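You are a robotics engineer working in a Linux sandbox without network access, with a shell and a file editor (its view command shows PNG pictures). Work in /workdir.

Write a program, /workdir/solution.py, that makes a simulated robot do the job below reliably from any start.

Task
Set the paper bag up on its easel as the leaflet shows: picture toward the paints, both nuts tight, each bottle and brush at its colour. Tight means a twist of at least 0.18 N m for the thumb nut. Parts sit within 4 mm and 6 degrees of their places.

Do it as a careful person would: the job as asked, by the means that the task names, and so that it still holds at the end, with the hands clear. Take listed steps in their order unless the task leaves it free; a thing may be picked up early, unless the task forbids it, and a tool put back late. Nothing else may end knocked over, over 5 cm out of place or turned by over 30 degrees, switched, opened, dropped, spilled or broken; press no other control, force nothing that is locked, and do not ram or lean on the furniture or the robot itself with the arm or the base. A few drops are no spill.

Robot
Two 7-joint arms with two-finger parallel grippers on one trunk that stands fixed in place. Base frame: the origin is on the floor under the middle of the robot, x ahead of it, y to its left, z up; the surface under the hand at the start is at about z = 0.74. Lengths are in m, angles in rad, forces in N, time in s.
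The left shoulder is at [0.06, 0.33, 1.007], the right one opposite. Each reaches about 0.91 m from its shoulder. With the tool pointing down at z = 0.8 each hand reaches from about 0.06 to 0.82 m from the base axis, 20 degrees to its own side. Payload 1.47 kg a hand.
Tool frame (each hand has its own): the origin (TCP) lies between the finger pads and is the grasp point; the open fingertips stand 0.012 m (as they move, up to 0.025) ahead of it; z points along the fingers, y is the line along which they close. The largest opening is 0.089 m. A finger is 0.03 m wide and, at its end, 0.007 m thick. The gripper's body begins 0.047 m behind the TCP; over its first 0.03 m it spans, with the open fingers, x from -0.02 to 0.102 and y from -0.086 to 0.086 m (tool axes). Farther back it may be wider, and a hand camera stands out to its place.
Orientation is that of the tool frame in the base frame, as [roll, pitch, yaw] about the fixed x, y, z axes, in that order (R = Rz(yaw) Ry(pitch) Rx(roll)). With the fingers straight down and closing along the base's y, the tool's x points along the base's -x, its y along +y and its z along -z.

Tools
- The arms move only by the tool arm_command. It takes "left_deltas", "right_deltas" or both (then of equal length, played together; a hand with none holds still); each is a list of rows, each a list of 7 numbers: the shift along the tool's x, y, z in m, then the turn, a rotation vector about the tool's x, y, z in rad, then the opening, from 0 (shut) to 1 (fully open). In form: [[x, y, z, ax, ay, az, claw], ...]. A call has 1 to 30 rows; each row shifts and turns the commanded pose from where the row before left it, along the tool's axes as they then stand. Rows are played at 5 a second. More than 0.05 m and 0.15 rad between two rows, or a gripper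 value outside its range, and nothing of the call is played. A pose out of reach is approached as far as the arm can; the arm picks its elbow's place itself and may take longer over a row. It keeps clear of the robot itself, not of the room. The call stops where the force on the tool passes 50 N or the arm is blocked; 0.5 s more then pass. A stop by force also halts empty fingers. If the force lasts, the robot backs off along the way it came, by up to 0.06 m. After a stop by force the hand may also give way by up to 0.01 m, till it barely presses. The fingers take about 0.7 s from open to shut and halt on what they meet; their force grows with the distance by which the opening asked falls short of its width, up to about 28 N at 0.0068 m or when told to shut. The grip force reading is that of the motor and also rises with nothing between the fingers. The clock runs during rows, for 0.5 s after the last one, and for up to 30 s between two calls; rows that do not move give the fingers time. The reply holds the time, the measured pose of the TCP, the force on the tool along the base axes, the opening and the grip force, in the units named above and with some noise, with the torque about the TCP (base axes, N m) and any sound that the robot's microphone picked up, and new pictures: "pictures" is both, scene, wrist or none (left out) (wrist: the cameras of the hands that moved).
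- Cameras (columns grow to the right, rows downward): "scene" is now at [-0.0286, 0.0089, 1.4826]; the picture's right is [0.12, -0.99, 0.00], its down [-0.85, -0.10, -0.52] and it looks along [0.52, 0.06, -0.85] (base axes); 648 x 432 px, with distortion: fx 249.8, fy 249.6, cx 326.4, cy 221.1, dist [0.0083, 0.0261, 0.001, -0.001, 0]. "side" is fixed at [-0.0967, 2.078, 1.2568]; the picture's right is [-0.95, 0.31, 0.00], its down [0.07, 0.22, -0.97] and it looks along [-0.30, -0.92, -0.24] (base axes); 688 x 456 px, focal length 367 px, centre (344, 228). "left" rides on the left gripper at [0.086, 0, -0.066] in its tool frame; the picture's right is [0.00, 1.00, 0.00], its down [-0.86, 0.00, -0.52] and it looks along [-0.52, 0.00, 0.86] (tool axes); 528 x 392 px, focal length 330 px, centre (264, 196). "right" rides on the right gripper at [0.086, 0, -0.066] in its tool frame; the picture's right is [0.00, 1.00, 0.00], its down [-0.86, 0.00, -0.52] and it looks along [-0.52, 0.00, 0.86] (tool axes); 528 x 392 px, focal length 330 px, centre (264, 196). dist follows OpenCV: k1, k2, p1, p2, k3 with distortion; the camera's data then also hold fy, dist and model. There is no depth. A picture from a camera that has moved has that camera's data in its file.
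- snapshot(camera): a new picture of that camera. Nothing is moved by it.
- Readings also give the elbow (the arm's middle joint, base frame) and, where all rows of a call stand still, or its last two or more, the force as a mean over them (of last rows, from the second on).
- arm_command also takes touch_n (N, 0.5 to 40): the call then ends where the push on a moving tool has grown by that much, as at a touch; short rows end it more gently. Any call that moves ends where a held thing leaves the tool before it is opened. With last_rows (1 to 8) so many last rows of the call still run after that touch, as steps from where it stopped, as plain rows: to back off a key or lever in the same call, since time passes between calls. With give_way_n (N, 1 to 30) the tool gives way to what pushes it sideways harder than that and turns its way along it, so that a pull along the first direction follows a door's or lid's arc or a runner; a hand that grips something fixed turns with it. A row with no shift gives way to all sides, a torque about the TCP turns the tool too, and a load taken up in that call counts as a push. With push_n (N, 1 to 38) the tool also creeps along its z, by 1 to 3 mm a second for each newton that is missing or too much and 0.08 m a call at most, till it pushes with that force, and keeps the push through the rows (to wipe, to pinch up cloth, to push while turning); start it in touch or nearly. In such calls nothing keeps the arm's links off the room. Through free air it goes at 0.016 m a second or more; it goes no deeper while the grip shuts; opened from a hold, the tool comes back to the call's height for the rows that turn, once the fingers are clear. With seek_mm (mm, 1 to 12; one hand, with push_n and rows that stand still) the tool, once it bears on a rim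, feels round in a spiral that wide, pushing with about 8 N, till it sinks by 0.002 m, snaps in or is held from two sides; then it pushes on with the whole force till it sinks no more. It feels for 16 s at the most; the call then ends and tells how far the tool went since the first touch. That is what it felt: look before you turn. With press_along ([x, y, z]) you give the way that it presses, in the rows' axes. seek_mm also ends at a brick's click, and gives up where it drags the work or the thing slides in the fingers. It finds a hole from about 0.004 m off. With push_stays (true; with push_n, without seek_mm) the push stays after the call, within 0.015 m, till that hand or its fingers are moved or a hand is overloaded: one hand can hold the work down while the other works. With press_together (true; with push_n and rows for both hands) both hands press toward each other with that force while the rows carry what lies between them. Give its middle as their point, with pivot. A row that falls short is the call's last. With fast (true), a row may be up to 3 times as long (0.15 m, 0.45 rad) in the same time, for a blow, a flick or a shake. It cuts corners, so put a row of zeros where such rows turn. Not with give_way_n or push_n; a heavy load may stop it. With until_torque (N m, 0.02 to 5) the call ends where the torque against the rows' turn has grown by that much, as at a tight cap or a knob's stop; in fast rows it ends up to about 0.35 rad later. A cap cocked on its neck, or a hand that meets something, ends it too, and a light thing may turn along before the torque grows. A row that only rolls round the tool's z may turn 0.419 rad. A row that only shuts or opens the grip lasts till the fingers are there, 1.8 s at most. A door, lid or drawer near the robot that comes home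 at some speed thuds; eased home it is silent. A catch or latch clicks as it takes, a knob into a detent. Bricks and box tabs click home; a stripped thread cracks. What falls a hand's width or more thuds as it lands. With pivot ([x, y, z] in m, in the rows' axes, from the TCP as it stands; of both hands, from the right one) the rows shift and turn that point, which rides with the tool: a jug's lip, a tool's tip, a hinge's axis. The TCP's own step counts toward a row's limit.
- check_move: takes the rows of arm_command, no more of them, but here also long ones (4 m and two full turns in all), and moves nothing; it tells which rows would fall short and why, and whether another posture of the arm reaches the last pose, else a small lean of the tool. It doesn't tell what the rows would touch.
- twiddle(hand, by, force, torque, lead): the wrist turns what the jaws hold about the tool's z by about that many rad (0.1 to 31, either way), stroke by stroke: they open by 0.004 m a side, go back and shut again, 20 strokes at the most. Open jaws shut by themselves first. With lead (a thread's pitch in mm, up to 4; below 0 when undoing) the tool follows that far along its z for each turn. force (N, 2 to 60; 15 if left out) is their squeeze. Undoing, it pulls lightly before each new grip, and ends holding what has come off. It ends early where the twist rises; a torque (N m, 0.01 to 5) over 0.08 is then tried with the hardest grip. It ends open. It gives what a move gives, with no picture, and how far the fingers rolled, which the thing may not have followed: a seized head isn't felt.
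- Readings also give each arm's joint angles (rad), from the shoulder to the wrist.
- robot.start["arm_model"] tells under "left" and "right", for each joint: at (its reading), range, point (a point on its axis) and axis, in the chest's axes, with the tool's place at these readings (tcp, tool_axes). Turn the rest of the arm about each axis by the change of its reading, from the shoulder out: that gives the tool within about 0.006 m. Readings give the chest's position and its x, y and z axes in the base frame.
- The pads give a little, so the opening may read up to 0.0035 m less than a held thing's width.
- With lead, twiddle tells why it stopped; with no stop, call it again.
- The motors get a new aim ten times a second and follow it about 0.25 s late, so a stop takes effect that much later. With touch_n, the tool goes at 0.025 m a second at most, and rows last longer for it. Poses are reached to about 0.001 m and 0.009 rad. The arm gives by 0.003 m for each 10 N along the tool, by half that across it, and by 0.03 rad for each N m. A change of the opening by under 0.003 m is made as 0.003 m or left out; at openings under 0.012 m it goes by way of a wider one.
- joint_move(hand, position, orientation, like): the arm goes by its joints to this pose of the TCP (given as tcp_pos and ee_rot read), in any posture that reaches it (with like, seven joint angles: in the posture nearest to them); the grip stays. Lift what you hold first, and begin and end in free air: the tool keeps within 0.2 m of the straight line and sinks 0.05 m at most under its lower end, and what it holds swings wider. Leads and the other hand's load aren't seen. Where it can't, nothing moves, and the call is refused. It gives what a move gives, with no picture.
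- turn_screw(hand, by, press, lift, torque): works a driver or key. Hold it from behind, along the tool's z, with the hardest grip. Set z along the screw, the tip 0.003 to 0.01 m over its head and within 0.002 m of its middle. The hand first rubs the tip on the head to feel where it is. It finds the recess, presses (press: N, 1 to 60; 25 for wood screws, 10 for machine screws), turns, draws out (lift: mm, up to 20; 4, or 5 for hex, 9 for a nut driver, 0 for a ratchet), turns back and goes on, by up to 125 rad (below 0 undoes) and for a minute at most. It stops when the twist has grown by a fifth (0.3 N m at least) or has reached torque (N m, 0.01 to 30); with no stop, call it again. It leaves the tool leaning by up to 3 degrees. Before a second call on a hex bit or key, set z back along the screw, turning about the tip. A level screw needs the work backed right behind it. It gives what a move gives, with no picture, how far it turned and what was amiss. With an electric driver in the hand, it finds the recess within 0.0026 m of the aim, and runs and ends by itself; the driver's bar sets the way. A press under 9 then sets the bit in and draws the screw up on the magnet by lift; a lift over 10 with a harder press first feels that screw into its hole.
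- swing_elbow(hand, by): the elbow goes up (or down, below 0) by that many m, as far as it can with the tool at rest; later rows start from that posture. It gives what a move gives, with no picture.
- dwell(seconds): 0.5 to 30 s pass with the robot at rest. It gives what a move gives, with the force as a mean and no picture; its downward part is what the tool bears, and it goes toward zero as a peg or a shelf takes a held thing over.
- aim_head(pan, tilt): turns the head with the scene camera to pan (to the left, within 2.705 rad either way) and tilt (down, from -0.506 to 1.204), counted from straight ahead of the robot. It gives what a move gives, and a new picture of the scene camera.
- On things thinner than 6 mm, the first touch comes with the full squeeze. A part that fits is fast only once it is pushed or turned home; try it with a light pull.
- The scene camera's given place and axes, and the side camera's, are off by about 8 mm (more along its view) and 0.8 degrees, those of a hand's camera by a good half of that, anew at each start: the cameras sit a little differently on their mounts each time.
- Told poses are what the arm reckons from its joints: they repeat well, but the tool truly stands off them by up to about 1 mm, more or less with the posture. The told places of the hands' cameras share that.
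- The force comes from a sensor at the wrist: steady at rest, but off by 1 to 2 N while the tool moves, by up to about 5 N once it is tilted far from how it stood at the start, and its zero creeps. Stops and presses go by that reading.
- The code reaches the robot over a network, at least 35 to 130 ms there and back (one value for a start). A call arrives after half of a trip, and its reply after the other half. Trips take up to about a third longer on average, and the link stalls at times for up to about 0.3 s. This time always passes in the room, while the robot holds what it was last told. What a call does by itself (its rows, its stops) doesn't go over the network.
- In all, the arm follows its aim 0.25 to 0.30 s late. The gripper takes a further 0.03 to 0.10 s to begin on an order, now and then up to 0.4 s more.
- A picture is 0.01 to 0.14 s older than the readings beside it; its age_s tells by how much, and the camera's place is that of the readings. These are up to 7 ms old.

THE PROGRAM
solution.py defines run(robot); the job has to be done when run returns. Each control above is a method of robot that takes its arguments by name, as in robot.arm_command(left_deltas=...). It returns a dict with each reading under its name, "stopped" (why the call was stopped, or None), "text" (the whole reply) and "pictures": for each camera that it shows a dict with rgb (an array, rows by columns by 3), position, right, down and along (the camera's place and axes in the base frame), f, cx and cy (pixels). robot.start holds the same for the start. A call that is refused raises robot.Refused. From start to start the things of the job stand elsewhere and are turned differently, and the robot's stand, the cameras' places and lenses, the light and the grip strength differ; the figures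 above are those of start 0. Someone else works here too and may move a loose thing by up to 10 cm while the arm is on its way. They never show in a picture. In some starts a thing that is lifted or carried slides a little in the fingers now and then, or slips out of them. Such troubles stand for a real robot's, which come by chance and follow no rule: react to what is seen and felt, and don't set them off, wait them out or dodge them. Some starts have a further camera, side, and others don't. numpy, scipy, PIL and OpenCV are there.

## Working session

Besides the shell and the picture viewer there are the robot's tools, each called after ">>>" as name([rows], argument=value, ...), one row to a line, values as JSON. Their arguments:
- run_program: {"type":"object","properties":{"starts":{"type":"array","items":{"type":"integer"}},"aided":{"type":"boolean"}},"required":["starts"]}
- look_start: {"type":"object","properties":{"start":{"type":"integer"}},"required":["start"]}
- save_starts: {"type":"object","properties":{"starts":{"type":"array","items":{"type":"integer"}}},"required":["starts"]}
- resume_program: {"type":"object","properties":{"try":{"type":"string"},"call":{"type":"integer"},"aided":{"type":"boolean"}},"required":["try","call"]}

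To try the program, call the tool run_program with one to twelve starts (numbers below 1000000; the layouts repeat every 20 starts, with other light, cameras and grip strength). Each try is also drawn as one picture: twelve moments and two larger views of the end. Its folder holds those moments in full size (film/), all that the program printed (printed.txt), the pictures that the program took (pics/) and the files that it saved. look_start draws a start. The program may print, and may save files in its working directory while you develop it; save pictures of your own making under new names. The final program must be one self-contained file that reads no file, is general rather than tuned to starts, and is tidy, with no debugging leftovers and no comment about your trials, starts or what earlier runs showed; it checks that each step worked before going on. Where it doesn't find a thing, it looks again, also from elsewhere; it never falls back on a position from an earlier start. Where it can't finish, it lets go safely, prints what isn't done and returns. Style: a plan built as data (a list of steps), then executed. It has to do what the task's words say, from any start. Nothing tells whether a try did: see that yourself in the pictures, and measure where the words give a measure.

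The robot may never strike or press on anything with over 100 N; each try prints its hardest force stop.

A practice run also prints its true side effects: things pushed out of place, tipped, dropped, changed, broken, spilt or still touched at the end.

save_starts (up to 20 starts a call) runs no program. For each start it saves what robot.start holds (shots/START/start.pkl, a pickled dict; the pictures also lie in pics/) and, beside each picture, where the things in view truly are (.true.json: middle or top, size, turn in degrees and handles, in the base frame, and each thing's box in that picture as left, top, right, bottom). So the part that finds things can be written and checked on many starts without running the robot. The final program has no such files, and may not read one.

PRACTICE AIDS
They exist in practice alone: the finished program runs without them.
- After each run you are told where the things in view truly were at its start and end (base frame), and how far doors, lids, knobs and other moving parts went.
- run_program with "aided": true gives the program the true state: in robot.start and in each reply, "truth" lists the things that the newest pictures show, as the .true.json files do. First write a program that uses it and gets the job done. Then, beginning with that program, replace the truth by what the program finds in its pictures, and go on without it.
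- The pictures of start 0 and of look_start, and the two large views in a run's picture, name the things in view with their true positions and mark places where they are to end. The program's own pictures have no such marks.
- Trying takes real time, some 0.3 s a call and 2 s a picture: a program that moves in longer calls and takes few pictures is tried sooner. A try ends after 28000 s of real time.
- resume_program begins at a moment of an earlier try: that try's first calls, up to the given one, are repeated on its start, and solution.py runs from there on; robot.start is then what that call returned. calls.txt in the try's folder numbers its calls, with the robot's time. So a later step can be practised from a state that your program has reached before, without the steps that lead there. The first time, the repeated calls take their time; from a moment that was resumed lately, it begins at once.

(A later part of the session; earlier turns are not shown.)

```bash
cd /workdir; sed -n 10,412p src/e_see.py
```

```text
class Scene:
    """What is known of the table, and the means to find out more."""

    def __init__(self, robot):
        self.robot = robot
        self.left, self.right = self.arms = Arm(robot, 'left'), Arm(robot, 'right')
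        self.head_mount = Body(None, EYE)
        self.parts = kit()
        self.base, self.board = Body(BASE), Body(BOARD)
        self.racks, self.table = Body(RACKS, EYE, self.board), Body(TABLE, EYE, self.board)
        self.keep_out = [Body(shape, EYE, self.board) for shape in [UNSURVEYED, *KEEP_OUT]]
        self.views = {}

    def other(self, arm):
        return self.left if arm is self.right else self.right

    def things(self, but=None):
        """All bodies that are known and can be seen."""
        found = [part for part in self.parts.values() if part.local is not None and part is not but]
        return [self.base, self.racks, self.board, *found]

    def obstacles(self, arm):
        """The solids that the arm has to keep off, with the spaces in which lost parts may stand."""
        if self.board.local is None:
            return planes_of([Body(UNKNOWN_ROOM, EYE), *self.other(arm).bodies()])
        lost = []
        for part in self.parts.values():
            if part.local is None and part.last_seen is not None:
                size = part.kind.size[2] + 40
                space = Shape([box(span(size), span(size), (0, size), drawn=False)])
                lost.append(Body(space, shift(*part.last_seen[:2], self.board.pose[2, 3])))
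        return planes_of([*self.things(arm.held), *lost, self.table, *self.keep_out, *self.other(arm).bodies()])

    def photo(self, arm=None):
        """A new picture from an arm's camera, or from the head."""
        camera = arm.side if arm else 'scene'
        picture = self.robot.snapshot(camera=camera)['pictures'][camera]
        blinds = [body for each in self.arms for body in each.bodies()[:1 if each is arm else 2]]
        return View(picture, arm.mount if arm else self.head_mount, blinds)

    def park(self, arm):
        """Takes the arm out of the way, and the other one first if that hems it in."""
        try:
            self.stand_aside(arm)
        except NoWay:
            self.stand_aside(self.other(arm))
            self.stand_aside(arm)

    def stand_aside(self, arm):
        if not arm.parked:
            poses = np.array([shift(x, arm.sign * y, 1120) @ turn(Z, yaw) @ DOWN
                              for x, y in ((330, 410), (330, 470), (300, 540)) for yaw in ALL_ROUND])
            self.go_to_best(arm, poses, abs(arm.posture(poses).roll - arm.roll) / 60 - abs(poses[:, 1, 3]) / 100)
            if not arm.held and arm.jaws < WIDE_OPEN:
                arm.grip(WIDE_OPEN)
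            arm.parked = True

    def move(self, arm, goal):
        """Takes the arm to goal, and the other one out of its way.  A load is kept low and off the table's edge."""
        def risk(tools):
            x, y, height = carry(inv(self.board.pose) @ tools @ arm.held.local, arm.held.shape.middle)[:, 0].T
            return (height + 40) @ (1 + 3 * ramp(x, -40, -200) + ramp(x, 100, 200) + ramp(abs(y), 350, 500))

        other = self.other(arm)
        if arm.clearance(goal[None], planes_of(other.bodies()))[0] < 15:
            self.park(other)
        try:
            arm.travel(goal, self.obstacles(arm), arm.held and risk)
        except NoWay:
            if other.parked:
                raise
            self.park(other)
            arm.travel(goal, self.obstacles(arm), arm.held and risk)

    def back_off(self, arm, goals):
        """Goes straight toward that one of the goals to which the way is clearest."""
        planes = self.obstacles(arm)
        ways = [between(arm.aim, goal, 10, 5) for goal in goals]
        least = min(4, arm.posture(arm.aim).slack)
        ways = [way[:np.argmin(np.r_[arm.posture(way).slack > least, False])] for way in ways]
        arm.play(max(filter(len, ways), default=[],
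                     key=lambda way: np.minimum(arm.clearance(way, planes), 3).mean() + len(way) / 8))

    def get_clear(self, arm):
        """Draws the hand off whatever it touches, and out of the space in which a lost part may stand."""
        room = arm.clearance(arm.pose[None], self.obstacles(arm))[0]
        if room < 5:
            length = 40 - min(room, 0)
            away = shift(*40 * unit(arm.pose[:3, 3] - self.other(arm).pose[:3, 3])) @ arm.aim
            self.back_off(arm, [raised(arm.aim, length), arm.aim @ shift(z=-length), away])

    def go_to_best(self, arm, poses, costs, planes=None, accept=lambda pose: True):
        """Goes to the cheapest of the poses that is clear and can be reached."""
        planes = self.obstacles(arm) if planes is None else planes
        costs = costs + arm.strain(poses)
        order = np.argsort(costs)[:min(1200, np.isfinite(costs).sum())]
        fit = (pose for pose in poses[order] if accept(pose) and arm.clearance(pose[None], planes)[0] > 22)
        for pose in islice(fit, 5):
            with suppress(NoWay):
                return arm.travel(pose, planes)
        raise NoWay(f'the {arm.side} hand finds no place to go to')

    def look(self, arm, target, distance, along, yaw=None, planes=None, past=()):
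        """A picture of target from about that distance and along about that direction, past the given things."""
        aims = np.array([shift(*-reach * unit(np.array([aside, 0, 1]))) for reach in (distance, 1.25 * distance)
                         for aside in (0, 0.3, -0.3)])
        cameras = (shift(*target) @ LOOKS @ LENS @ shift(*-inv(LENS)[:3, :3] @ LENS[:3, 3]))[:, None] @ aims
        off_middle = np.tile([0, 0.5, 0.5, 0.7, 1.2, 1.2], len(LOOKS))
        cameras = cameras.reshape(-1, 4, 4)
        tools = cameras @ inv(LENS)
        costs = (off_middle + (angle_between(target - cameras[:, :3, 3], along) / 18) ** 2
                 + norm(tools[:, :3, 3] - arm.pose[:3, 3], axis=1) / 400)
        if yaw is None:
            costs += abs(arm.posture(tools).roll - arm.roll) / 120
        else:
            costs += (angle_between(tools[:, :3, 1], rotate(turn(Z, yaw), Y)) / 30) ** 2
        blinds = planes_of([*self.other(arm).bodies(), *past]) - [0, 0, 0, 10]
        blinds = blinds[gaps(blinds, target[None])[0] > 0]
        self.go_to_best(arm, tools, costs, planes,
                        lambda tool: entry(blinds, (tool @ LENS)[:3, 3], target[None])[0] > 1)
        return self.photo(arm)

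    def look_over(self, arm, spot, distance, yaw, slant):
        """A picture of a spot on the board with the hand turned by yaw and the sight slanting from the upright."""
        yaw = arm.sign * yaw + heading(self.board.pose)
        along = rotate(turn(Z, yaw) @ turn(Y, -slant), -Z)
        return self.look(arm, carry(self.board.pose, (*spot, BASE_TOP))[0], distance, along, yaw)

    def find_easel(self):
        """Finds the base roughly from the head, or else from the hands."""
        def glances():
            yield self.photo()
            for arm in self.arms:
                self.park(arm)
            for pan, tilt in ((0, 0.95), (0.3, 0.8), (-0.3, 0.8)):
                self.robot.aim_head(pan=pan, tilt=tilt)
                yield self.photo()
            for arm in self.arms:
                yield self.look(arm, np.array([560, arm.sign * 80, TABLE_HEIGHT]), 450, X - 2 * Z)
                self.park(arm)
        for view in glances():
            fit, pose = spot_base(view)
            if fit > 0.7:
                self.base.put(pose)
                self.board.put(pose)
                return
        raise Trouble('the base is nowhere to be seen')

    def survey(self, side):
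        """Learns from several views of the base how this hand's camera sits, then looks over its half of the board."""
        arm = getattr(self, side)
        self.park(self.other(arm))
        first, views = not self.views, []
        for yaw, slant in ((0, 38), (90, 12), (180, 0), (270, 32)):
            view = self.look_over(arm, (0, 0), 270, yaw, slant)
            if first and not views:
                fit, pose = spot_base(view)
                if fit > 0.65 or norm(untwist(inv(pose) @ self.base.pose)) < 40:
                    self.base.put(pose)
                    self.board.put(pose)
            sights = [(view, view.depth([]))]
            seen, _ = climb(BASE, self.base.pose, self.base.pose, (6, 6, 5, 0.5, 0.5, 0.8), sights, 12)
            view.local = inv(view.camera) @ self.base.pose @ inv(seen) @ view.camera
            views.append(view)
        spread = (10, 10, 0.3, 0.05, 0.05, 2) if first else (0.5, 0.5, 0.2, 0.02, 0.02, 0.1)
        adjust(views, [self.base], {self.base: (self.base.pose, spread)},
               loose={arm.mount: MOUNT_PLAY, **dict.fromkeys(views, VIEW_PLAY)})
        if agreement(self.base, views, [self.base])[0] < 0.5:
            raise Trouble(f'the {side} camera does not make out the base')
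        self.base.put(levelled(self.base.pose))
        if first:
            self.board.put(self.base.pose)
        views += [self.look_over(arm, (-60, arm.sign * 290), 340, yaw, slant)
                  for yaw, slant in ((270, 5), (90, 25), (20, 38))]
        self.views[side] = views

    def take_stock(self):
        """Finds the board and every part in the survey's pictures."""
        views = [view for side in self.views.values() for view in side]
        sights = [(view, view.depth([self.base])) for view in views]
        for spread in (3, 40):
            pose, _ = climb(RACKS, self.board.pose, self.board.pose, (spread, spread, 0, 0, 0, spread / 6), sights)
            self.board.put(pose)
            adjust(views, [self.board, self.racks], {self.board: (pose, (2, 2, 0.01, 0.01, 0.01, 0.3))}, [self.base])
            if agreement(self.racks, views, self.things())[0] > 0.35:
                break
        racked_first = sorted(self.parts.values(), key=lambda part: not part.racks)
        missing = [part for part in racked_first if not self.search(part, views)]
        for part in missing:
            with suppress(Trouble):
                self.find(part)
        self.keep_out = [body for body in self.keep_out if body.shape is not UNSURVEYED]
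        self.views.clear()

    def headroom(self, points, but):
        """How far each point is above what is under it."""
        zenith = self.board.pose[:3, 3] + 1e7 * Z
        share = entry(planes_of([self.table, *self.things(but)]), zenith, points.reshape(-1, 3))
        return ((np.minimum(share, 1.0001) - 1) * 1e7).reshape(points.shape[:-1])

    def resting(self, part, poses):
        """The poses, raised or lowered until the part rests on what is under it."""
        room = self.headroom(carry(poses, part.shape.rims[::len(part.shape.rims) // 60 + 1]), part).min(1)
        return twist(room[:, None] * [0, 0, -1, 0, 0, 0]) @ poses

    def likely_spots(self, part, sights):
        """The places on the table at which the pictures agree best on the part's colour."""
        ground = carry(self.board.pose, np.mgrid[-232:190:6, -640:465:6, :1].reshape(3, -1).T)
        ground[:, 2] -= self.headroom(ground, part)
        points = np.vstack([ground + height * Z for height in (5, 13, 24, 40, 60)])
        votes = np.zeros(len(points))
        for view, depth in sights:
            local = carry(inv(view.camera), points)
            pixels = view.pixels(local)
            cells = view.index(pixels)
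            shown = cv2.blur(view.colours[part.kind.colour] / 100, (5, 5))
            votes += shown[cells] * (view.inside(pixels) & (local[:, 2] < depth[cells]) & (local[:, 2] > 30))
        for twin in self.things(part):
            if twin.shape is part.shape:
                votes[gaps(twin.planes, points).min(-1) < 8] = 0
        for _ in range(4):
            spot = points[votes.argmax()]
            if votes.max() > 0.3:
                yield spot
            votes[norm((points - spot)[:, :2], axis=1) < 30] = 0

    @staticmethod
    def nearest(sights, points):
        """The few sights that show these points best."""
        def size(sight):
            view, depth = sight
            local = carry(inv(view.camera), points)
            pixels = view.pixels(local)
            shown = view.inside(pixels) & (local[:, 2] > 30) & (local[:, 2] < depth[view.index(pixels)] + 4)
            return (shown / norm(local, axis=1)).sum()
        return sorted(filter(size, sights), key=size)[-4:]

    def in_work_area(self, points):
        return gaps(Body(WORK_AREA, self.board.pose).planes, points).min(-1) < 0

    def seeds(self, part, sights):
        """Yields batches of poses to try: resting where the part's colour shows, and along straight edges."""
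        def turned(count, rests):
            return twist(RANDOM.uniform(0, 360, (count, 1)) * [0, 0, 0, 0, 0, 1]) @ RANDOM.choice(rests, count)

        def placed(turns, points, spot):
            turns[:, :3, 3] = spot - rotate(turns, points[:, None])[:, 0]
            return turns

        if part.kind is not upright():
            for spot, rest in product(self.likely_spots(part, sights), part.kind.rests):
                turns, points = turned(600, [rest]), RANDOM.choice(part.shape.rims, (600, 2)).mean(1)
                yield self.resting(part, placed(turns, points, spot))
        if part.kind.size.max() > 120:
            ends, support = lines_in_space(sights)
            support *= self.in_work_area(ends).all(1)
            for _ in range(12):
                if support.max(initial=0) > 0:
                    a, b = ends[support.argmax()]
                    way = unit(b - a)
                    turns, edges = turned(8000, part.kind.rests), RANDOM.choice(part.shape.edges, 8000)
                    along = unit(rotate(turns, edges[:, None, 3:6])[:, 0])
                    along *= np.sign(along @ way + 1e-9)[:, None]
                    near = np.argsort(-along @ way + RANDOM.uniform(0, 0.2, 8000))[:1000]
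                    swing = unit(np.cross(along, way)) * angle_between(along, way)[:, None]
                    yield placed((twist(np.c_[0 * swing, swing]) @ turns)[near], edges[near, :3], (a + b) / 2)
                    support *= (norm(np.cross(ends - a, way), axis=-1) > 10).any(1)

    def guesses(self, part, sights):
        """Yields lists of poses in which the part fits the pictures much alike, the best list first."""
        size = part.kind.size
        spread = np.r_[3 + size / 15, 700 / np.maximum(np.roll(size, 1), np.roll(size, 2)).clip(50, None)]
        slides = twist(np.linspace(-0.5, 0.5, 41)[:, None] * np.r_[size * (size == size.max()), 0, 0, 0])

        def best_of(poses):
            scores = np.concatenate([match(part.shape, some, sights, rough=True) for some in np.array_split(poses, 4)])
            scores -= 1e5 * ~self.in_work_area(carry(poses, part.shape.middle)[:, 0])
            return poses[scores.argmax()], scores.max()

        def polished(pose):
            return climb(part.shape, pose, pose @ shift(*part.shape.middle), spread,
                         self.nearest(sights, carry(pose, part.shape.rims)) or sights, 10)

        starts = sorted(map(best_of, self.seeds(part, sights)), key=lambda guess: -guess[1])[:6]
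        for pose, score in sorted((polished(pose) for pose, _ in starts), key=lambda guess: -guess[1])[:3]:
            rivals = [(pose, score)]
            rivals += [polished(best_of(pose @ alike @ slides)[0]) for alike in (EYE, *part.kind.lookalikes)]
            yield [pose for pose, score in rivals if score > size.max() / 2]

    def shows(self, part, poses, spread, sights, pivot, likely=lambda part: True):
        """Fits the part near each of these poses, and keeps it at the likely one that shows best, if any."""
        sights = self.nearest(sights, np.vstack([carry(pose, part.shape.rims) for pose in poses])) if poses else []
        views, fits = [view for view, _ in sights], []
        for pose in poses if views else []:
            part.put(pose)
            adjust(views, [part], {part: (shift(*carry(pose, pivot)[0]), spread)}, self.things())
            share, length = agreement(part, views, self.things())
            (balance,), (area,) = painted(part.shape, part.pose[None], sights)
            evidence = (share - 0.5) * length + COLOUR_WEIGHT * balance
            clear = share > 0.55 and length > 80 and balance > -0.6 * area - 50
            if clear and evidence > part.kind.size.max() / 3 and likely(part):
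                fits.append((evidence, part.pose))
        part.put(max(fits, key=lambda fit: fit[0], default=(0, None))[1])
        return bool(fits)

    def may_lie(self, part):
        """Whether the part, as it is known, rests on something, is not its twin, and was not missed there before."""
        others = self.things(part)
        gap = gaps(planes_of([self.table, *others]), carry(part.pose, part.shape.outline)).min()
        twin = any(other.shape is part.shape and norm(other.middle - part.middle) < 13 for other in others)
        return abs(gap) < 6 and not twin and sum(norm(part.middle - spot) < 8 for spot in part.mistaken) < 2

    def homes(self, part):
        """The poses in which a rack or the easel would hold the part."""
        seat = self.base.pose @ part.place
        nearby = part.last_seen is not None and norm((part.last_seen - seat[:3, 3])[:2]) < 60
        return [self.board.pose @ rack for rack in part.racks] + [seat] * bool(nearby)

    def at_home(self, part):
        return any(norm(untwist(inv(home) @ part.pose)) < 8 for home in self.homes(part))

    def search(self, part, views):
        """Looks for the part in these pictures: in the racks and on the easel first, then anywhere and lying anyhow."""
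        others = self.things(part)
        sights = [(view.without(others), view.depth(others)) for view in views]
        part.put(None)
        for home in self.homes(part):
            middle = carry(home, part.shape.middle)[0]
            taken = any(other.shape is not BOARD and norm(other.middle - middle) < 20 for other in others)
            rivals = [home @ alike for alike in (EYE, *part.kind.lookalikes) if alike[2, 2] > 0]
            if part.last_seen is not None and not taken:
                rivals = [climb(part.shape, pose, pose, (0.7, 0.7, 0.3, 2, 2, 1), sights)[0] for pose in rivals]
            if not taken and self.shows(part, rivals, (1, 1, 0.3, 1, 1, 1.5), sights, (0, 0, 0)):
                return True
        for rivals in self.guesses(part, sights) if sights else []:
            if self.shows(part, rivals, (3, 3, 3, 6, 6, 6), sights, part.shape.middle, self.may_lie):
                self.square_up(part)
                room = self.headroom(carry(part.pose, part.shape.outline), part).min()
                self.lay_down(part, raised(part.pose, -room * (abs(room) < 2)))
                return True
        return False

    @staticmethod
    def lay_down(part, pose):
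        """Takes the part to be at this pose; a round one with its x axis as far down as may be."""
        axis = pose[:3, 2]
        slant = turn(Z, np.degrees(np.arctan2(axis[1], axis[0]))) @ turn(Y, angle_between(axis, Z))
        part.put(shift(*pose[:3, 3]) @ slant if part.kind.round else pose)

    def square_up(self, part):
        """Takes a part that stands all but level as level, and one that has no top as right side up."""
        middle = part.shape.middle
        if part.kind.flips and part.pose[2, 2] < -0.45:
            part.put(part.pose @ shift(*middle) @ turn(Y, 180) @ shift(*-middle))
        level = levelled(part.pose @ shift(*middle)) @ shift(*-middle)
        if norm(carry(level, part.shape.corners) - carry(part.pose, part.shape.corners), axis=1).max() < 1.8:
            part.put(level, part.parent)

    def look_twice(self, point, distance, aside):
        """Pictures of a point from above and from both sides, with the nearer hand."""
        arm, views = min(self.arms, key=lambda arm: norm(arm.shoulder - point) + 1000 * bool(arm.held)), []
        self.park(self.other(arm))
        for along in (0.15 * X - Z + 0.4 * aside, 0.15 * X - Z - 0.4 * aside):
            with suppress(NoWay):
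                views.append(self.look(arm, point, distance, along))
        return views

    def find(self, part):
        """Looks about for a part until it is found: where it was last seen, and then all over the table."""
        spots = [(x, y) for y in (0, -280, 280, -500) for x in (-100, 100)]
        if part.last_seen is not None:
            here = carry(inv(self.board.pose), part.last_seen)[0, :2]
            spots = [here] + sorted(spots, key=lambda spot: norm(spot - here))
        views, distance = [], 310 + part.kind.size[2] / 2
        for arm in self.arms:
            self.get_clear(arm)
        for spot in spots if part.vain_searches < 3 else []:
            aside = rotate(turn(Z, RANDOM.uniform(40, 140)), X)
            views += self.look_twice(carry(self.board.pose, (*spot, 20))[0], distance, aside)
            self.follow_base(views[-2:])
            if self.search(part, views[-6:]) and part.kind.lookalikes and not self.at_home(part):
                views += self.look_twice(part.middle, distance - 80, rotate(turn(Z, 90), aside))
                self.search(part, views[-4:])
            if part.local is not None:
                return
        part.mistaken = []
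        part.vain_searches += 1
        raise Trouble(f'the {part.name} is nowhere to be seen')

    def follow_base(self, views):
        """Finds the base anew if the pictures do not show it where it was.  Returns whether it has moved."""
        known, (share, length) = self.base.local, agreement(self.base, views, self.things())
        if share > 0.5 or length < 300:
            return False
        sights = [(view, view.depth([self.racks, *(arm.held for arm in self.arms if arm.held)])) for view in views]
        for start in chain([known], (pose for fit, pose in map(spot_base, views) if fit > 0.4)):
            start = raised(start, known[2, 3] - start[2, 3])
            self.base.put(climb(BASE, start, start, (6, 6, 0, 0, 0, 1.5), sights, 12)[0])
            if agreement(self.base, views, self.things())[0] > max(share + 0.15, 0.45):
                return True
        self.base.put(known)
        return False
```

>>> run_program(starts=[240,241,242,243,244,245,246,247,248,249,250,251])

```text
start 240: the program ran to its end; ended at 934 s after 534 calls; force stops 0; side effects: none; picture: runs/030_start240/film.png
truly, at the start (base frame, m): grooved upright middle [0.393, 0.371, 0.859], turned -90.0 degrees; grooved upright middle [0.393, 0.281, 0.859], turned -90.0 degrees; half painted gift bag middle [0.5, 0.326, 0.86], turned -90.0 degrees; slotted bar middle [0.303, 0.326, 0.754], turned -90.0 degrees; barn red craft bottle middle [0.373, -0.326, 0.799], turned -84.0 degrees; pine craft bottle middle [0.381, -0.129, 0.799], turned -117.0 degrees; black mop brush middle [0.498, -0.269, 0.828], turned -90.0 degrees; blue mop brush middle [0.498, -0.189, 0.828], turned -90.0 degrees; thumb nut middle [0.318, -0.212, 0.756], turned -132.0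 degrees; thumb nut middle [0.229, -0.265, 0.753], turned 98.0 degrees; easel base middle [0.428, 0.046, 0.764], turned -90.0 degrees; easel work board middle [0.408, 0.046, 0.755], turned -90.0 degrees; bag easel leaflet middle [0.743, -0.13, 0.873], turned -75.0 degrees
truly, at the end (base frame, m): grooved upright middle [0.463, 0.119, 0.865], turned -92.0 degrees; grooved upright middle [0.463, -0.027, 0.865], turned -92.0 degrees; half painted gift bag middle [0.463, 0.047, 0.886], turned -89.0 degrees; slotted bar middle [0.464, 0.046, 0.955], turned -90.0 degrees; barn red craft bottle middle [0.393, 0.146, 0.809], turned 6.0 degrees; pine craft bottle middle [0.393, 0.085, 0.809], turned -86.0 degrees; black mop brush middle [0.393, -0.009, 0.834], turned -31.0 degrees; blue mop brush middle [0.393, -0.059, 0.834], turned -119.0 degrees; thumb nut middle [0.463, 0.119, 0.967], turned -83.0 degrees; thumb nut middle [0.463, -0.027, 0.967], turned -164.0 degrees
The left nut is tight at 0.35 N m.
The right nut is tight at 0.34 N m.
The easel is set up.

start 241: the program ran to its end; ended at 1024 s after 558 calls; force stops 0; side effects: none; picture: runs/030_start241/film.png
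truly, at the start (base frame, m): grooved upright middle [0.543, 0.221, 0.859], turned -90.0 degrees; grooved upright middle [0.543, 0.131, 0.859], turned -90.0 degrees; half painted gift bag middle [0.65, 0.176, 0.86], turned -90.0 degrees; slotted bar middle [0.429, 0.198, 0.754], turned -79.0 degrees; barn red craft bottle middle [0.566, -0.45, 0.799], turned -127.0 degrees; pine craft bottle middle [0.587, -0.285, 0.799], turned 143.0 degrees; black mop brush middle [0.648, -0.419, 0.828], turned -90.0 degrees; blue mop brush middle [0.648, -0.339, 0.828], turned -90.0 degrees; thumb nut middle [0.52, -0.282, 0.756], turned -106.0 degrees; thumb nut middle [0.455, -0.44, 0.756], turned 165.0 degrees; easel base middle [0.578, -0.104, 0.764], turned -90.0 degrees; easel work board middle [0.558, -0.104, 0.755], turned -90.0 degrees; bag easel leaflet middle [0.857, -0.325, 0.873], turned -87.0 degrees
truly, at the end (base frame, m): grooved upright middle [0.613, -0.031, 0.865], turned -91.0 degrees; grooved upright middle [0.613, -0.177, 0.865], turned -92.0 degrees; half painted gift bag middle [0.613, -0.103, 0.886], turned -89.0 degrees; slotted bar middle [0.614, -0.103, 0.955], turned -89.0 degrees; barn red craft bottle middle [0.543, -0.004, 0.809], turned -159.0 degrees; pine craft bottle middle [0.544, -0.064, 0.809], turned -74.0 degrees; black mop brush middle [0.543, -0.158, 0.834], turned -61.0 degrees; blue mop brush middle [0.543, -0.209, 0.834], turned -59.0 degrees; thumb nut middle [0.613, -0.031, 0.967], turned -89.0 degrees; thumb nut middle [0.613, -0.177, 0.967], turned -165.0 degrees
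Trying to lay the bar on: the bar slipped out of the fingers
The left nut is tight at 0.38 N m.
The right nut is tight at 0.34 N m.
The easel is set up.

start 242: the program ran to its end; ended at 1012 s after 553 calls; force stops 0; side effects: none; picture: runs/030_start242/film.png
truly, at the start (base frame, m): grooved upright middle [0.493, 0.221, 0.859], turned -90.0 degrees; grooved upright middle [0.493, 0.131, 0.859], turned -90.0 degrees; half painted gift bag middle [0.6, 0.176, 0.86], turned -90.0 degrees; slotted bar middle [0.403, 0.176, 0.754], turned -90.0 degrees; barn red craft bottle middle [0.528, -0.509, 0.799], turned -53.0 degrees; pine craft bottle middle [0.51, -0.353, 0.799], turned 125.0 degrees; black mop brush middle [0.598, -0.419, 0.828], turned -90.0 degrees; blue mop brush middle [0.598, -0.339, 0.828], turned -90.0 degrees; thumb nut middle [0.447, -0.351, 0.756], turned -46.0 degrees; thumb nut middle [0.421, -0.431, 0.756], turned -130.0 degrees; easel work board middle [0.508, -0.104, 0.755], turned -90.0 degrees; easel base middle [0.528, -0.104, 0.764], turned -90.0 degrees
truly, at the end (base frame, m): grooved upright middle [0.563, -0.031, 0.865], turned -91.0 degrees; grooved upright middle [0.563, -0.177, 0.865], turned -92.0 degrees; half painted gift bag middle [0.563, -0.103, 0.886], turned -89.0 degrees; slotted bar middle [0.564, -0.104, 0.955], turned -90.0 degrees; barn red craft bottle middle [0.493, -0.003, 0.809], turned 36.0 degrees; pine craft bottle middle [0.493, -0.064, 0.809], turned 156.0 degrees; black mop brush middle [0.493, -0.159, 0.834], turned -61.0 degrees; blue mop brush middle [0.493, -0.209, 0.834], turned -59.0 degrees; thumb nut middle [0.563, -0.031, 0.967], turned -35.0 degrees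; thumb nut middle [0.563, -0.177, 0.967], turned -117.0 degrees
The left nut is tight at 0.36 N m.
Trying to screw on the right nut: the fingers missed the right nut
Trying to screw on the right nut: the right nut is not where it was
The right nut is tight at 0.38 N m.
The easel is set up.

start 243: the program ran to its end; ended at 980 s after 561 calls; force stops 0; side effects: none; picture: runs/030_start243/film.png
truly, at the start (base frame, m): grooved upright middle [0.493, 0.371, 0.859], turned -90.0 degrees; grooved upright middle [0.493, 0.281, 0.859], turned -90.0 degrees; half painted gift bag middle [0.6, 0.326, 0.86], turned -90.0 degrees; slotted bar middle [0.648, 0.346, 0.754], turned 91.0 degrees; barn red craft bottle middle [0.457, -0.239, 0.799], turned -141.0 degrees; pine craft bottle middle [0.462, -0.176, 0.799], turned -66.0 degrees; black mop brush middle [0.598, -0.269, 0.828], turned -90.0 degrees; blue mop brush middle [0.598, -0.189, 0.828], turned -90.0 degrees; thumb nut middle [0.335, -0.216, 0.752], turned -159.0 degrees; thumb nut middle [0.378, -0.322, 0.756], turned -4.0 degrees; easel base middle [0.528, 0.046, 0.764], turned -90.0 degrees; easel work board middle [0.508, 0.046, 0.755], turned -90.0 degrees; bag easel leaflet middle [0.819, -0.102, 0.873], turned -80.0 degrees
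truly, at the end (base frame, m): grooved upright middle [0.563, 0.119, 0.865], turned -92.0 degrees; grooved upright middle [0.563, -0.027, 0.865], turned -92.0 degrees; half painted gift bag middle [0.563, 0.047, 0.886], turned -90.0 degrees; slotted bar middle [0.563, 0.047, 0.955], turned 91.0 degrees; barn red craft bottle middle [0.493, 0.146, 0.809], turned 158.0 degrees; pine craft bottle middle [0.493, 0.086, 0.809], turned -36.0 degrees; black mop brush middle [0.493, -0.009, 0.834], turned -31.0 degrees; blue mop brush middle [0.493, -0.059, 0.834], turned -119.0 degrees; thumb nut middle [0.563, -0.027, 0.967], turned -75.0 degrees; thumb nut middle [0.563, 0.119, 0.967], turned -75.0 degrees
The left nut is tight at 0.35 N m.
The right nut is tight at 0.37 N m.
The easel is set up.

start 244: the program ran to its end; ended at 979 s after 539 calls; force stops 0; side effects: none; picture: runs/030_start244/film.png
truly, at the start (base frame, m): grooved upright middle [0.493, 0.221, 0.859], turned -90.0 degrees; grooved upright middle [0.493, 0.131, 0.859], turned -90.0 degrees; half painted gift bag middle [0.6, 0.176, 0.86], turned -90.0 degrees; slotted bar middle [0.385, 0.255, 0.754], turned -84.0 degrees; barn red craft bottle middle [0.549, -0.367, 0.799], turned -108.0 degrees; pine craft bottle middle [0.55, -0.311, 0.799], turned -31.0 degrees; black mop brush middle [0.598, -0.419, 0.828], turned -90.0 degrees; blue mop brush middle [0.598, -0.339, 0.828], turned -90.0 degrees; thumb nut middle [0.435, -0.31, 0.756], turned -77.0 degrees; thumb nut middle [0.352, -0.414, 0.756], turned 99.0 degrees; easel work board middle [0.508, -0.104, 0.755], turned -90.0 degrees; easel base middle [0.528, -0.104, 0.764], turned -90.0 degrees
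truly, at the end (base frame, m): grooved upright middle [0.563, -0.031, 0.865], turned -90.0 degrees; grooved upright middle [0.563, -0.177, 0.865], turned -91.0 degrees; half painted gift bag middle [0.563, -0.103, 0.886], turned -90.0 degrees; slotted bar middle [0.564, -0.104, 0.955], turned -90.0 degrees; barn red craft bottle middle [0.493, -0.004, 0.809], turned -48.0 degrees; pine craft bottle middle [0.494, -0.063, 0.809], turned -1.0 degrees; black mop brush middle [0.493, -0.159, 0.834], turned -62.0 degrees; blue mop brush middle [0.493, -0.209, 0.834], turned -59.0 degrees; thumb nut middle [0.563, -0.031, 0.967], turned -59.0 degrees; thumb nut middle [0.563, -0.176, 0.967], turned 121.0 degrees
The left nut is tight at 0.41 N m.
The right nut is tight at 0.38 N m.
The easel is set up.

start 245: the program ran to its end; ended at 958 s after 530 calls; force stops 0; side effects: none; picture: runs/030_start245/film.png
truly, at the start (base frame, m): grooved upright middle [0.543, 0.371, 0.859], turned -90.0 degrees; grooved upright middle [0.543, 0.281, 0.859], turned -90.0 degrees; half painted gift bag middle [0.65, 0.326, 0.86], turned -90.0 degrees; slotted bar middle [0.438, 0.136, 0.754], turned 112.0 degrees; barn red craft bottle middle [0.567, -0.213, 0.799], turned -13.0 degrees; pine craft bottle middle [0.465, -0.103, 0.799], turned -120.0 degrees; black mop brush middle [0.648, -0.269, 0.828], turned -90.0 degrees; blue mop brush middle [0.648, -0.189, 0.828], turned -90.0 degrees; thumb nut middle [0.415, -0.158, 0.756], turned -117.0 degrees; thumb nut middle [0.443, -0.301, 0.756], turned -38.0 degrees; easel work board middle [0.558, 0.046, 0.755], turned -90.0 degrees; easel base middle [0.578, 0.046, 0.764], turned -90.0 degrees
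truly, at the end (base frame, m): grooved upright middle [0.613, 0.119, 0.865], turned -91.0 degrees; grooved upright middle [0.613, -0.027, 0.865], turned -92.0 degrees; half painted gift bag middle [0.613, 0.047, 0.886], turned -89.0 degrees; slotted bar middle [0.614, 0.047, 0.955], turned 91.0 degrees; barn red craft bottle middle [0.543, 0.147, 0.809], turned 16.0 degrees; pine craft bottle middle [0.544, 0.086, 0.809], turned -90.0 degrees; black mop brush middle [0.543, -0.009, 0.834], turned -61.0 degrees; blue mop brush middle [0.543, -0.059, 0.834], turned -59.0 degrees; thumb nut middle [0.613, 0.119, 0.967], turned -99.0 degrees; thumb nut middle [0.613, -0.027, 0.967], turned -20.0 degrees
The left nut is tight at 0.38 N m.
Trying to screw on the right nut: the right nut is not where it was
The right nut is tight at 0.35 N m.
The easel is set up.

start 246: the program ran to its end; ended at 950 s after 541 calls; force stops 0; side effects: none; picture: runs/030_start246/film.png
truly, at the start (base frame, m): grooved upright middle [0.543, 0.321, 0.859], turned -90.0 degrees; grooved upright middle [0.543, 0.231, 0.859], turned -90.0 degrees; half painted gift bag middle [0.65, 0.276, 0.86], turned -90.0 degrees; slotted bar middle [0.477, 0.372, 0.754], turned -95.0 degrees; barn red craft bottle middle [0.55, -0.348, 0.799], turned -134.0 degrees; pine craft bottle middle [0.495, -0.216, 0.799], turned -109.0 degrees; black mop brush middle [0.648, -0.319, 0.828], turned -90.0 degrees; blue mop brush middle [0.648, -0.239, 0.828], turned -90.0 degrees; thumb nut middle [0.398, -0.282, 0.756], turned 48.0 degrees; thumb nut middle [0.401, -0.367, 0.756], turned -138.0 degrees; easel base middle [0.578, -0.004, 0.764], turned -90.0 degrees; easel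 work board middle [0.558, -0.004, 0.755], turned -90.0 degrees
truly, at the end (base frame, m): grooved upright middle [0.613, 0.069, 0.865], turned -91.0 degrees; grooved upright middle [0.613, -0.077, 0.865], turned -92.0 degrees; half painted gift bag middle [0.613, -0.003, 0.886], turned -89.0 degrees; slotted bar middle [0.614, -0.003, 0.955], turned -90.0 degrees; barn red craft bottle middle [0.543, 0.096, 0.809], turned -164.0 degrees; pine craft bottle middle [0.544, 0.036, 0.809], turned -78.0 degrees; black mop brush middle [0.543, -0.059, 0.834], turned -61.0 degrees; blue mop brush middle [0.543, -0.109, 0.834], turned -59.0 degrees; thumb nut middle [0.613, 0.069, 0.967], turned -52.0 degrees; thumb nut middle [0.613, -0.077, 0.967], turned -177.0 degrees
The left nut is tight at 0.41 N m.
The right nut is tight at 0.35 N m.
The easel is set up.

start 247: the program ran to its end; ended at 1115 s after 643 calls; force stops 0; side effects: none; picture: runs/030_start247/film.png
truly, at the start (base frame, m): grooved upright middle [0.643, 0.271, 0.859], turned -90.0 degrees; grooved upright middle [0.643, 0.181, 0.859], turned -90.0 degrees; half painted gift bag middle [0.75, 0.226, 0.86], turned -90.0 degrees; slotted bar middle [0.586, 0.245, 0.754], turned 95.0 degrees; barn red craft bottle middle [0.69, -0.374, 0.799], turned 104.0 degrees; pine craft bottle middle [0.683, -0.244, 0.799], turned 110.0 degrees; black mop brush middle [0.748, -0.369, 0.828], turned -90.0 degrees; blue mop brush middle [0.748, -0.289, 0.828], turned -90.0 degrees; thumb nut middle [0.56, -0.248, 0.756], turned 152.0 degrees; thumb nut middle [0.573, -0.373, 0.756], turned 127.0 degrees; easel work board middle [0.658, -0.054, 0.755], turned -90.0 degrees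; easel base middle [0.678, -0.054, 0.764], turned -90.0 degrees
truly, at the end (base frame, m): grooved upright middle [0.713, 0.019, 0.865], turned -92.0 degrees; grooved upright middle [0.713, -0.127, 0.865], turned -91.0 degrees; half painted gift bag middle [0.712, -0.054, 0.886], turned -90.0 degrees; slotted bar middle [0.714, -0.054, 0.955], turned 90.0 degrees; barn red craft bottle middle [0.643, 0.046, 0.809], turned 165.0 degrees; pine craft bottle middle [0.643, -0.013, 0.809], turned 109.0 degrees; black mop brush middle [0.643, -0.109, 0.834], turned -61.0 degrees; blue mop brush middle [0.643, -0.159, 0.834], turned -89.0 degrees; thumb nut middle [0.713, 0.019, 0.967], turned 87.0 degrees; thumb nut middle [0.713, -0.126, 0.967], turned 102.0 degrees
The left nut is tight at 0.34 N m.
The right nut is tight at 0.34 N m.
The easel is set up.

start 248: the program ran to its end; ended at 1108 s after 642 calls; force stops 0; side effects: none; picture: runs/030_start248/film.png
truly, at the start (base frame, m): grooved upright middle [0.593, 0.271, 0.859], turned -90.0 degrees; grooved upright middle [0.593, 0.181, 0.859], turned -90.0 degrees; half painted gift bag middle [0.7, 0.226, 0.86], turned -90.0 degrees; slotted bar middle [0.478, 0.03, 0.754], turned -88.0 degrees; barn red craft bottle middle [0.531, -0.375, 0.799], turned -116.0 degrees; pine craft bottle middle [0.6, -0.248, 0.799], turned 108.0 degrees; black mop brush middle [0.698, -0.369, 0.828], turned -90.0 degrees; blue mop brush middle [0.698, -0.289, 0.828], turned -90.0 degrees; thumb nut middle [0.436, -0.288, 0.752], turned 86.0 degrees; thumb nut middle [0.472, -0.441, 0.756], turned 141.0 degrees; easel base middle [0.628, -0.054, 0.764], turned -90.0 degrees; easel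 work board middle [0.608, -0.054, 0.755], turned -90.0 degrees
truly, at the end (base frame, m): grooved upright middle [0.663, 0.02, 0.865], turned -91.0 degrees; grooved upright middle [0.663, -0.127, 0.865], turned 88.0 degrees; half painted gift bag middle [0.663, -0.053, 0.886], turned -89.0 degrees; slotted bar middle [0.664, -0.053, 0.955], turned -90.0 degrees; barn red craft bottle middle [0.593, 0.046, 0.809], turned -146.0 degrees; pine craft bottle middle [0.593, -0.014, 0.809], turned 107.0 degrees; black mop brush middle [0.593, -0.109, 0.834], turned -62.0 degrees; blue mop brush middle [0.593, -0.159, 0.834], turned -56.0 degrees; thumb nut middle [0.663, -0.127, 0.967], turned -125.0 degrees; thumb nut middle [0.663, 0.02, 0.967], turned 115.0 degrees
Trying to lay the bar on: the bar slipped out of the fingers
Trying to screw on the left nut: the left nut slipped out of the fingers
The left nut is tight at 0.36 N m.
The right nut is tight at 0.40 N m.
The easel is set up.

start 249: the program ran to its end; ended at 906 s after 508 calls; force stops 0; side effects: none; picture: runs/030_start249/film.png
truly, at the start (base frame, m): grooved upright middle [0.443, 0.221, 0.859], turned -90.0 degrees; grooved upright middle [0.443, 0.131, 0.859], turned -90.0 degrees; half painted gift bag middle [0.55, 0.176, 0.86], turned -90.0 degrees; slotted bar middle [0.361, -0.035, 0.754], turned 94.0 degrees; barn red craft bottle middle [0.428, -0.42, 0.799], turned -112.0 degrees; pine craft bottle middle [0.473, -0.354, 0.799], turned 100.0 degrees; black mop brush middle [0.548, -0.419, 0.828], turned -90.0 degrees; blue mop brush middle [0.548, -0.339, 0.828], turned -90.0 degrees; thumb nut middle [0.321, -0.316, 0.756], turned 111.0 degrees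; thumb nut middle [0.328, -0.421, 0.756], turned -38.0 degrees; easel base middle [0.478, -0.104, 0.764], turned -90.0 degrees; easel work board middle [0.458, -0.104, 0.755], turned -90.0 degrees; bag easel leaflet middle [0.8, -0.186, 0.873], turned -90.0 degrees
truly, at the end (base frame, m): grooved upright middle [0.513, -0.031, 0.865], turned -91.0 degrees; grooved upright middle [0.513, -0.177, 0.865], turned -92.0 degrees; half painted gift bag middle [0.513, -0.103, 0.886], turned -90.0 degrees; slotted bar middle [0.514, -0.103, 0.955], turned 90.0 degrees; barn red craft bottle middle [0.444, -0.004, 0.809], turned -51.0 degrees; pine craft bottle middle [0.443, -0.064, 0.809], turned 162.0 degrees; black mop brush middle [0.443, -0.159, 0.834], turned -61.0 degrees; blue mop brush middle [0.443, -0.209, 0.834], turned -59.0 degrees; thumb nut middle [0.513, -0.031, 0.967], turned 130.0 degrees; thumb nut middle [0.513, -0.177, 0.967], turned -15.0 degrees
The left nut is tight at 0.34 N m.
The right nut is tight at 0.36 N m.
The easel is set up.

start 250: the program ran to its end; ended at 1051 s after 569 calls; force stops 0; side effects: none; picture: runs/030_start250/film.png
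truly, at the start (base frame, m): grooved upright middle [0.493, 0.371, 0.859], turned -90.0 degrees; grooved upright middle [0.493, 0.281, 0.859], turned -90.0 degrees; half painted gift bag middle [0.6, 0.326, 0.86], turned -90.0 degrees; slotted bar middle [0.391, 0.299, 0.754], turned -115.0 degrees; barn red craft bottle middle [0.428, -0.318, 0.799], turned 40.0 degrees; pine craft bottle middle [0.489, -0.155, 0.799], turned -170.0 degrees; black mop brush middle [0.598, -0.269, 0.828], turned -90.0 degrees; blue mop brush middle [0.598, -0.189, 0.828], turned -90.0 degrees; thumb nut middle [0.334, -0.274, 0.753], turned -65.0 degrees; thumb nut middle [0.351, -0.329, 0.756], turned -16.0 degrees; easel base middle [0.528, 0.046, 0.764], turned -90.0 degrees; easel work board middle [0.508, 0.046, 0.755], turned -90.0 degrees
truly, at the end (base frame, m): grooved upright middle [0.563, 0.119, 0.865], turned -91.0 degrees; grooved upright middle [0.563, -0.027, 0.865], turned -92.0 degrees; half painted gift bag middle [0.563, 0.047, 0.886], turned -89.0 degrees; slotted bar middle [0.563, 0.046, 0.955], turned -89.0 degrees; barn red craft bottle middle [0.493, 0.146, 0.809], turned 125.0 degrees; pine craft bottle middle [0.494, 0.086, 0.809], turned -138.0 degrees; black mop brush middle [0.493, -0.009, 0.834], turned -59.0 degrees; blue mop brush middle [0.493, -0.059, 0.834], turned -119.0 degrees; thumb nut middle [0.563, -0.027, 0.967], turned 163.0 degrees; thumb nut middle [0.563, 0.119, 0.967], turned 34.0 degrees
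Trying to slide the bag in: the bag slipped out of the fingers
The left nut is tight at 0.35 N m.
Trying to screw on the right nut: the right nut is not where it was
The right nut is tight at 0.35 N m.
The easel is set up.

start 251: the program ran to its end; ended at 912 s after 528 calls; force stops 0; side effects: none; picture: runs/030_start251/film.png
truly, at the start (base frame, m): grooved upright middle [0.443, 0.271, 0.859], turned -90.0 degrees; grooved upright middle [0.443, 0.181, 0.859], turned -90.0 degrees; half painted gift bag middle [0.55, 0.226, 0.86], turned -90.0 degrees; slotted bar middle [0.337, 0.283, 0.754], turned 75.0 degrees; barn red craft bottle middle [0.399, -0.436, 0.799], turned -159.0 degrees; pine craft bottle middle [0.363, -0.342, 0.799], turned 161.0 degrees; black mop brush middle [0.548, -0.369, 0.828], turned -90.0 degrees; blue mop brush middle [0.548, -0.289, 0.828], turned -90.0 degrees; thumb nut middle [0.298, -0.328, 0.756], turned -157.0 degrees; thumb nut middle [0.325, -0.398, 0.756], turned 90.0 degrees; easel base middle [0.478, -0.054, 0.764], turned -90.0 degrees; easel work board middle [0.458, -0.054, 0.755], turned -90.0 degrees
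truly, at the end (base frame, m): grooved upright middle [0.513, 0.02, 0.865], turned -91.0 degrees; grooved upright middle [0.513, -0.127, 0.865], turned -92.0 degrees; half painted gift bag middle [0.512, -0.053, 0.886], turned -90.0 degrees; slotted bar middle [0.513, -0.054, 0.955], turned 91.0 degrees; barn red craft bottle middle [0.443, 0.046, 0.809], turned -42.0 degrees; pine craft bottle middle [0.443, -0.013, 0.809], turned -135.0 degrees; black mop brush middle [0.443, -0.109, 0.834], turned -61.0 degrees; blue mop brush middle [0.443, -0.159, 0.834], turned -58.0 degrees; thumb nut middle [0.513, 0.02, 0.967], turned 163.0 degrees; thumb nut middle [0.513, -0.127, 0.967], turned 109.0 degrees
The left nut is tight at 0.34 N m.
The right nut is tight at 0.36 N m.
The easel is set up.
```

```bash
cd /workdir; python - <<'E'
import cv2,numpy as np
ims=[]
for s in range(240,252):
    im=cv2.imread(f'runs/030_start{s}/film.png')
    import glob
    f=sorted(glob.glob(f'runs/030_start{s}/film/*'))
    f=[x for x in f if 'left' not in x and 'right' not in x]
    im=cv2.imread(f[-1]); h,w=im.shape[:2]
    im=cv2.resize(im[int(h*.12):int(h*.72),int(w*.28):int(w*.76)],(390,325),interpolation=cv2.INTER_CUBIC)
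    cv2.putText(im,str(s),(5,20),0,0.7,(0,0,255),2); ims.append(im)
print(f[-3:])
cv2.imwrite('v/ends.png',np.vstack([np.hstack(ims[i:i+4]) for i in range(0,12,4)]))
E
cat src/[a-y]_*.py | cmp - solution.py && cmp solution.py runs/030_start251/solution.py && echo same
```

```text
['runs/030_start251/film/09_657s.png', 'runs/030_start251/film/10_862s.png', 'runs/030_start251/film/11_912s.png']
same
```

View /workdir/v/ends.png

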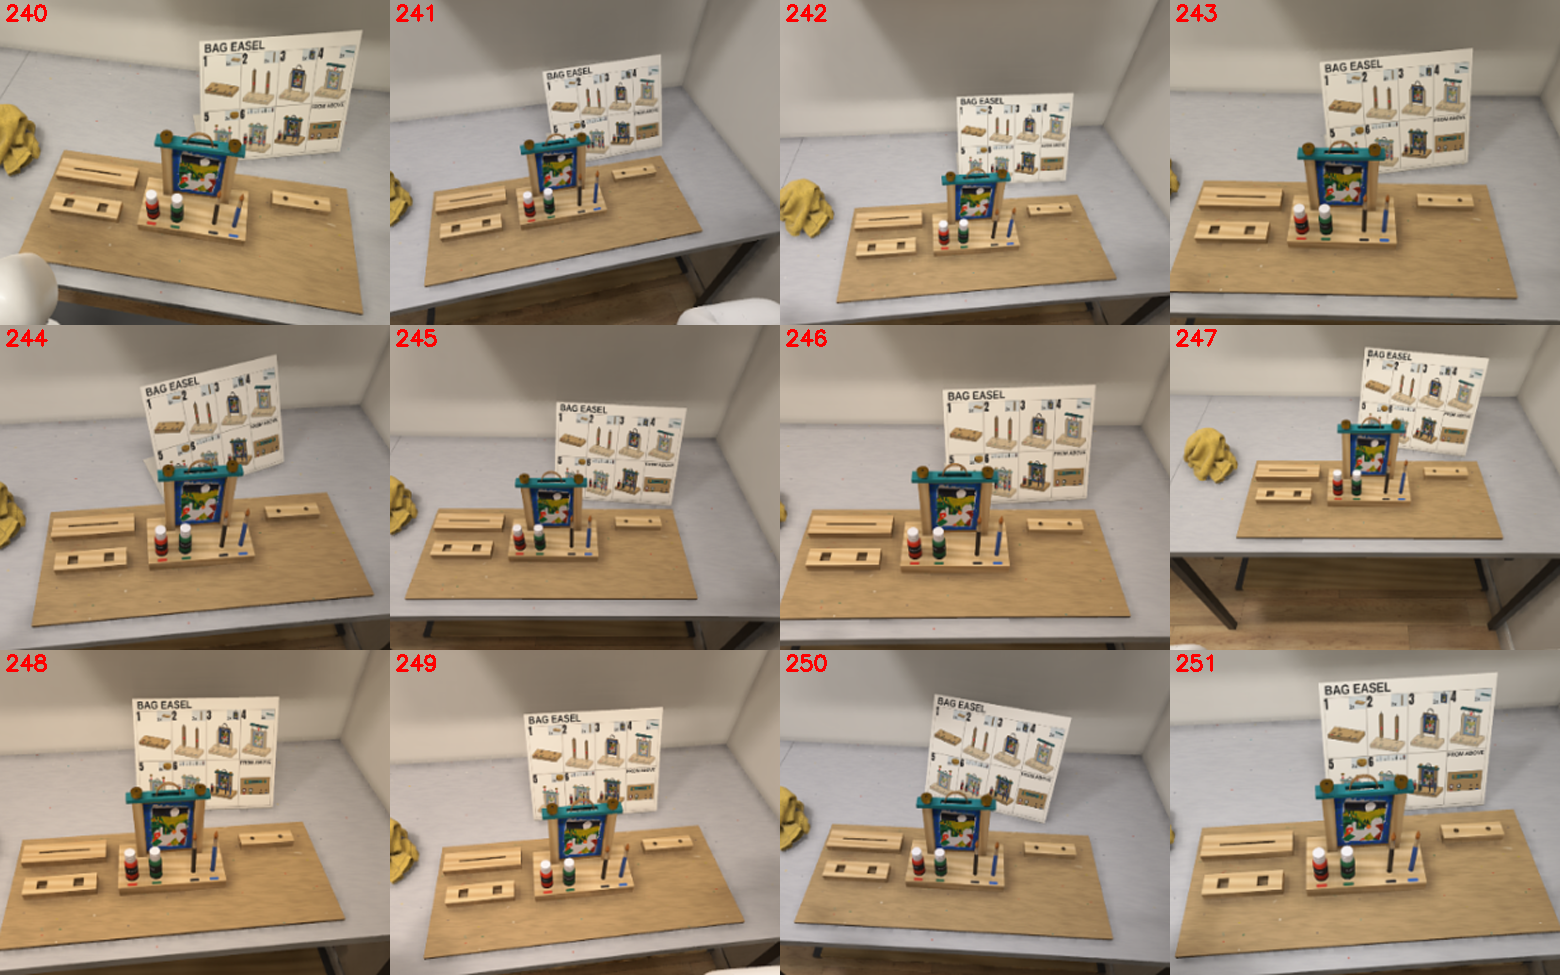

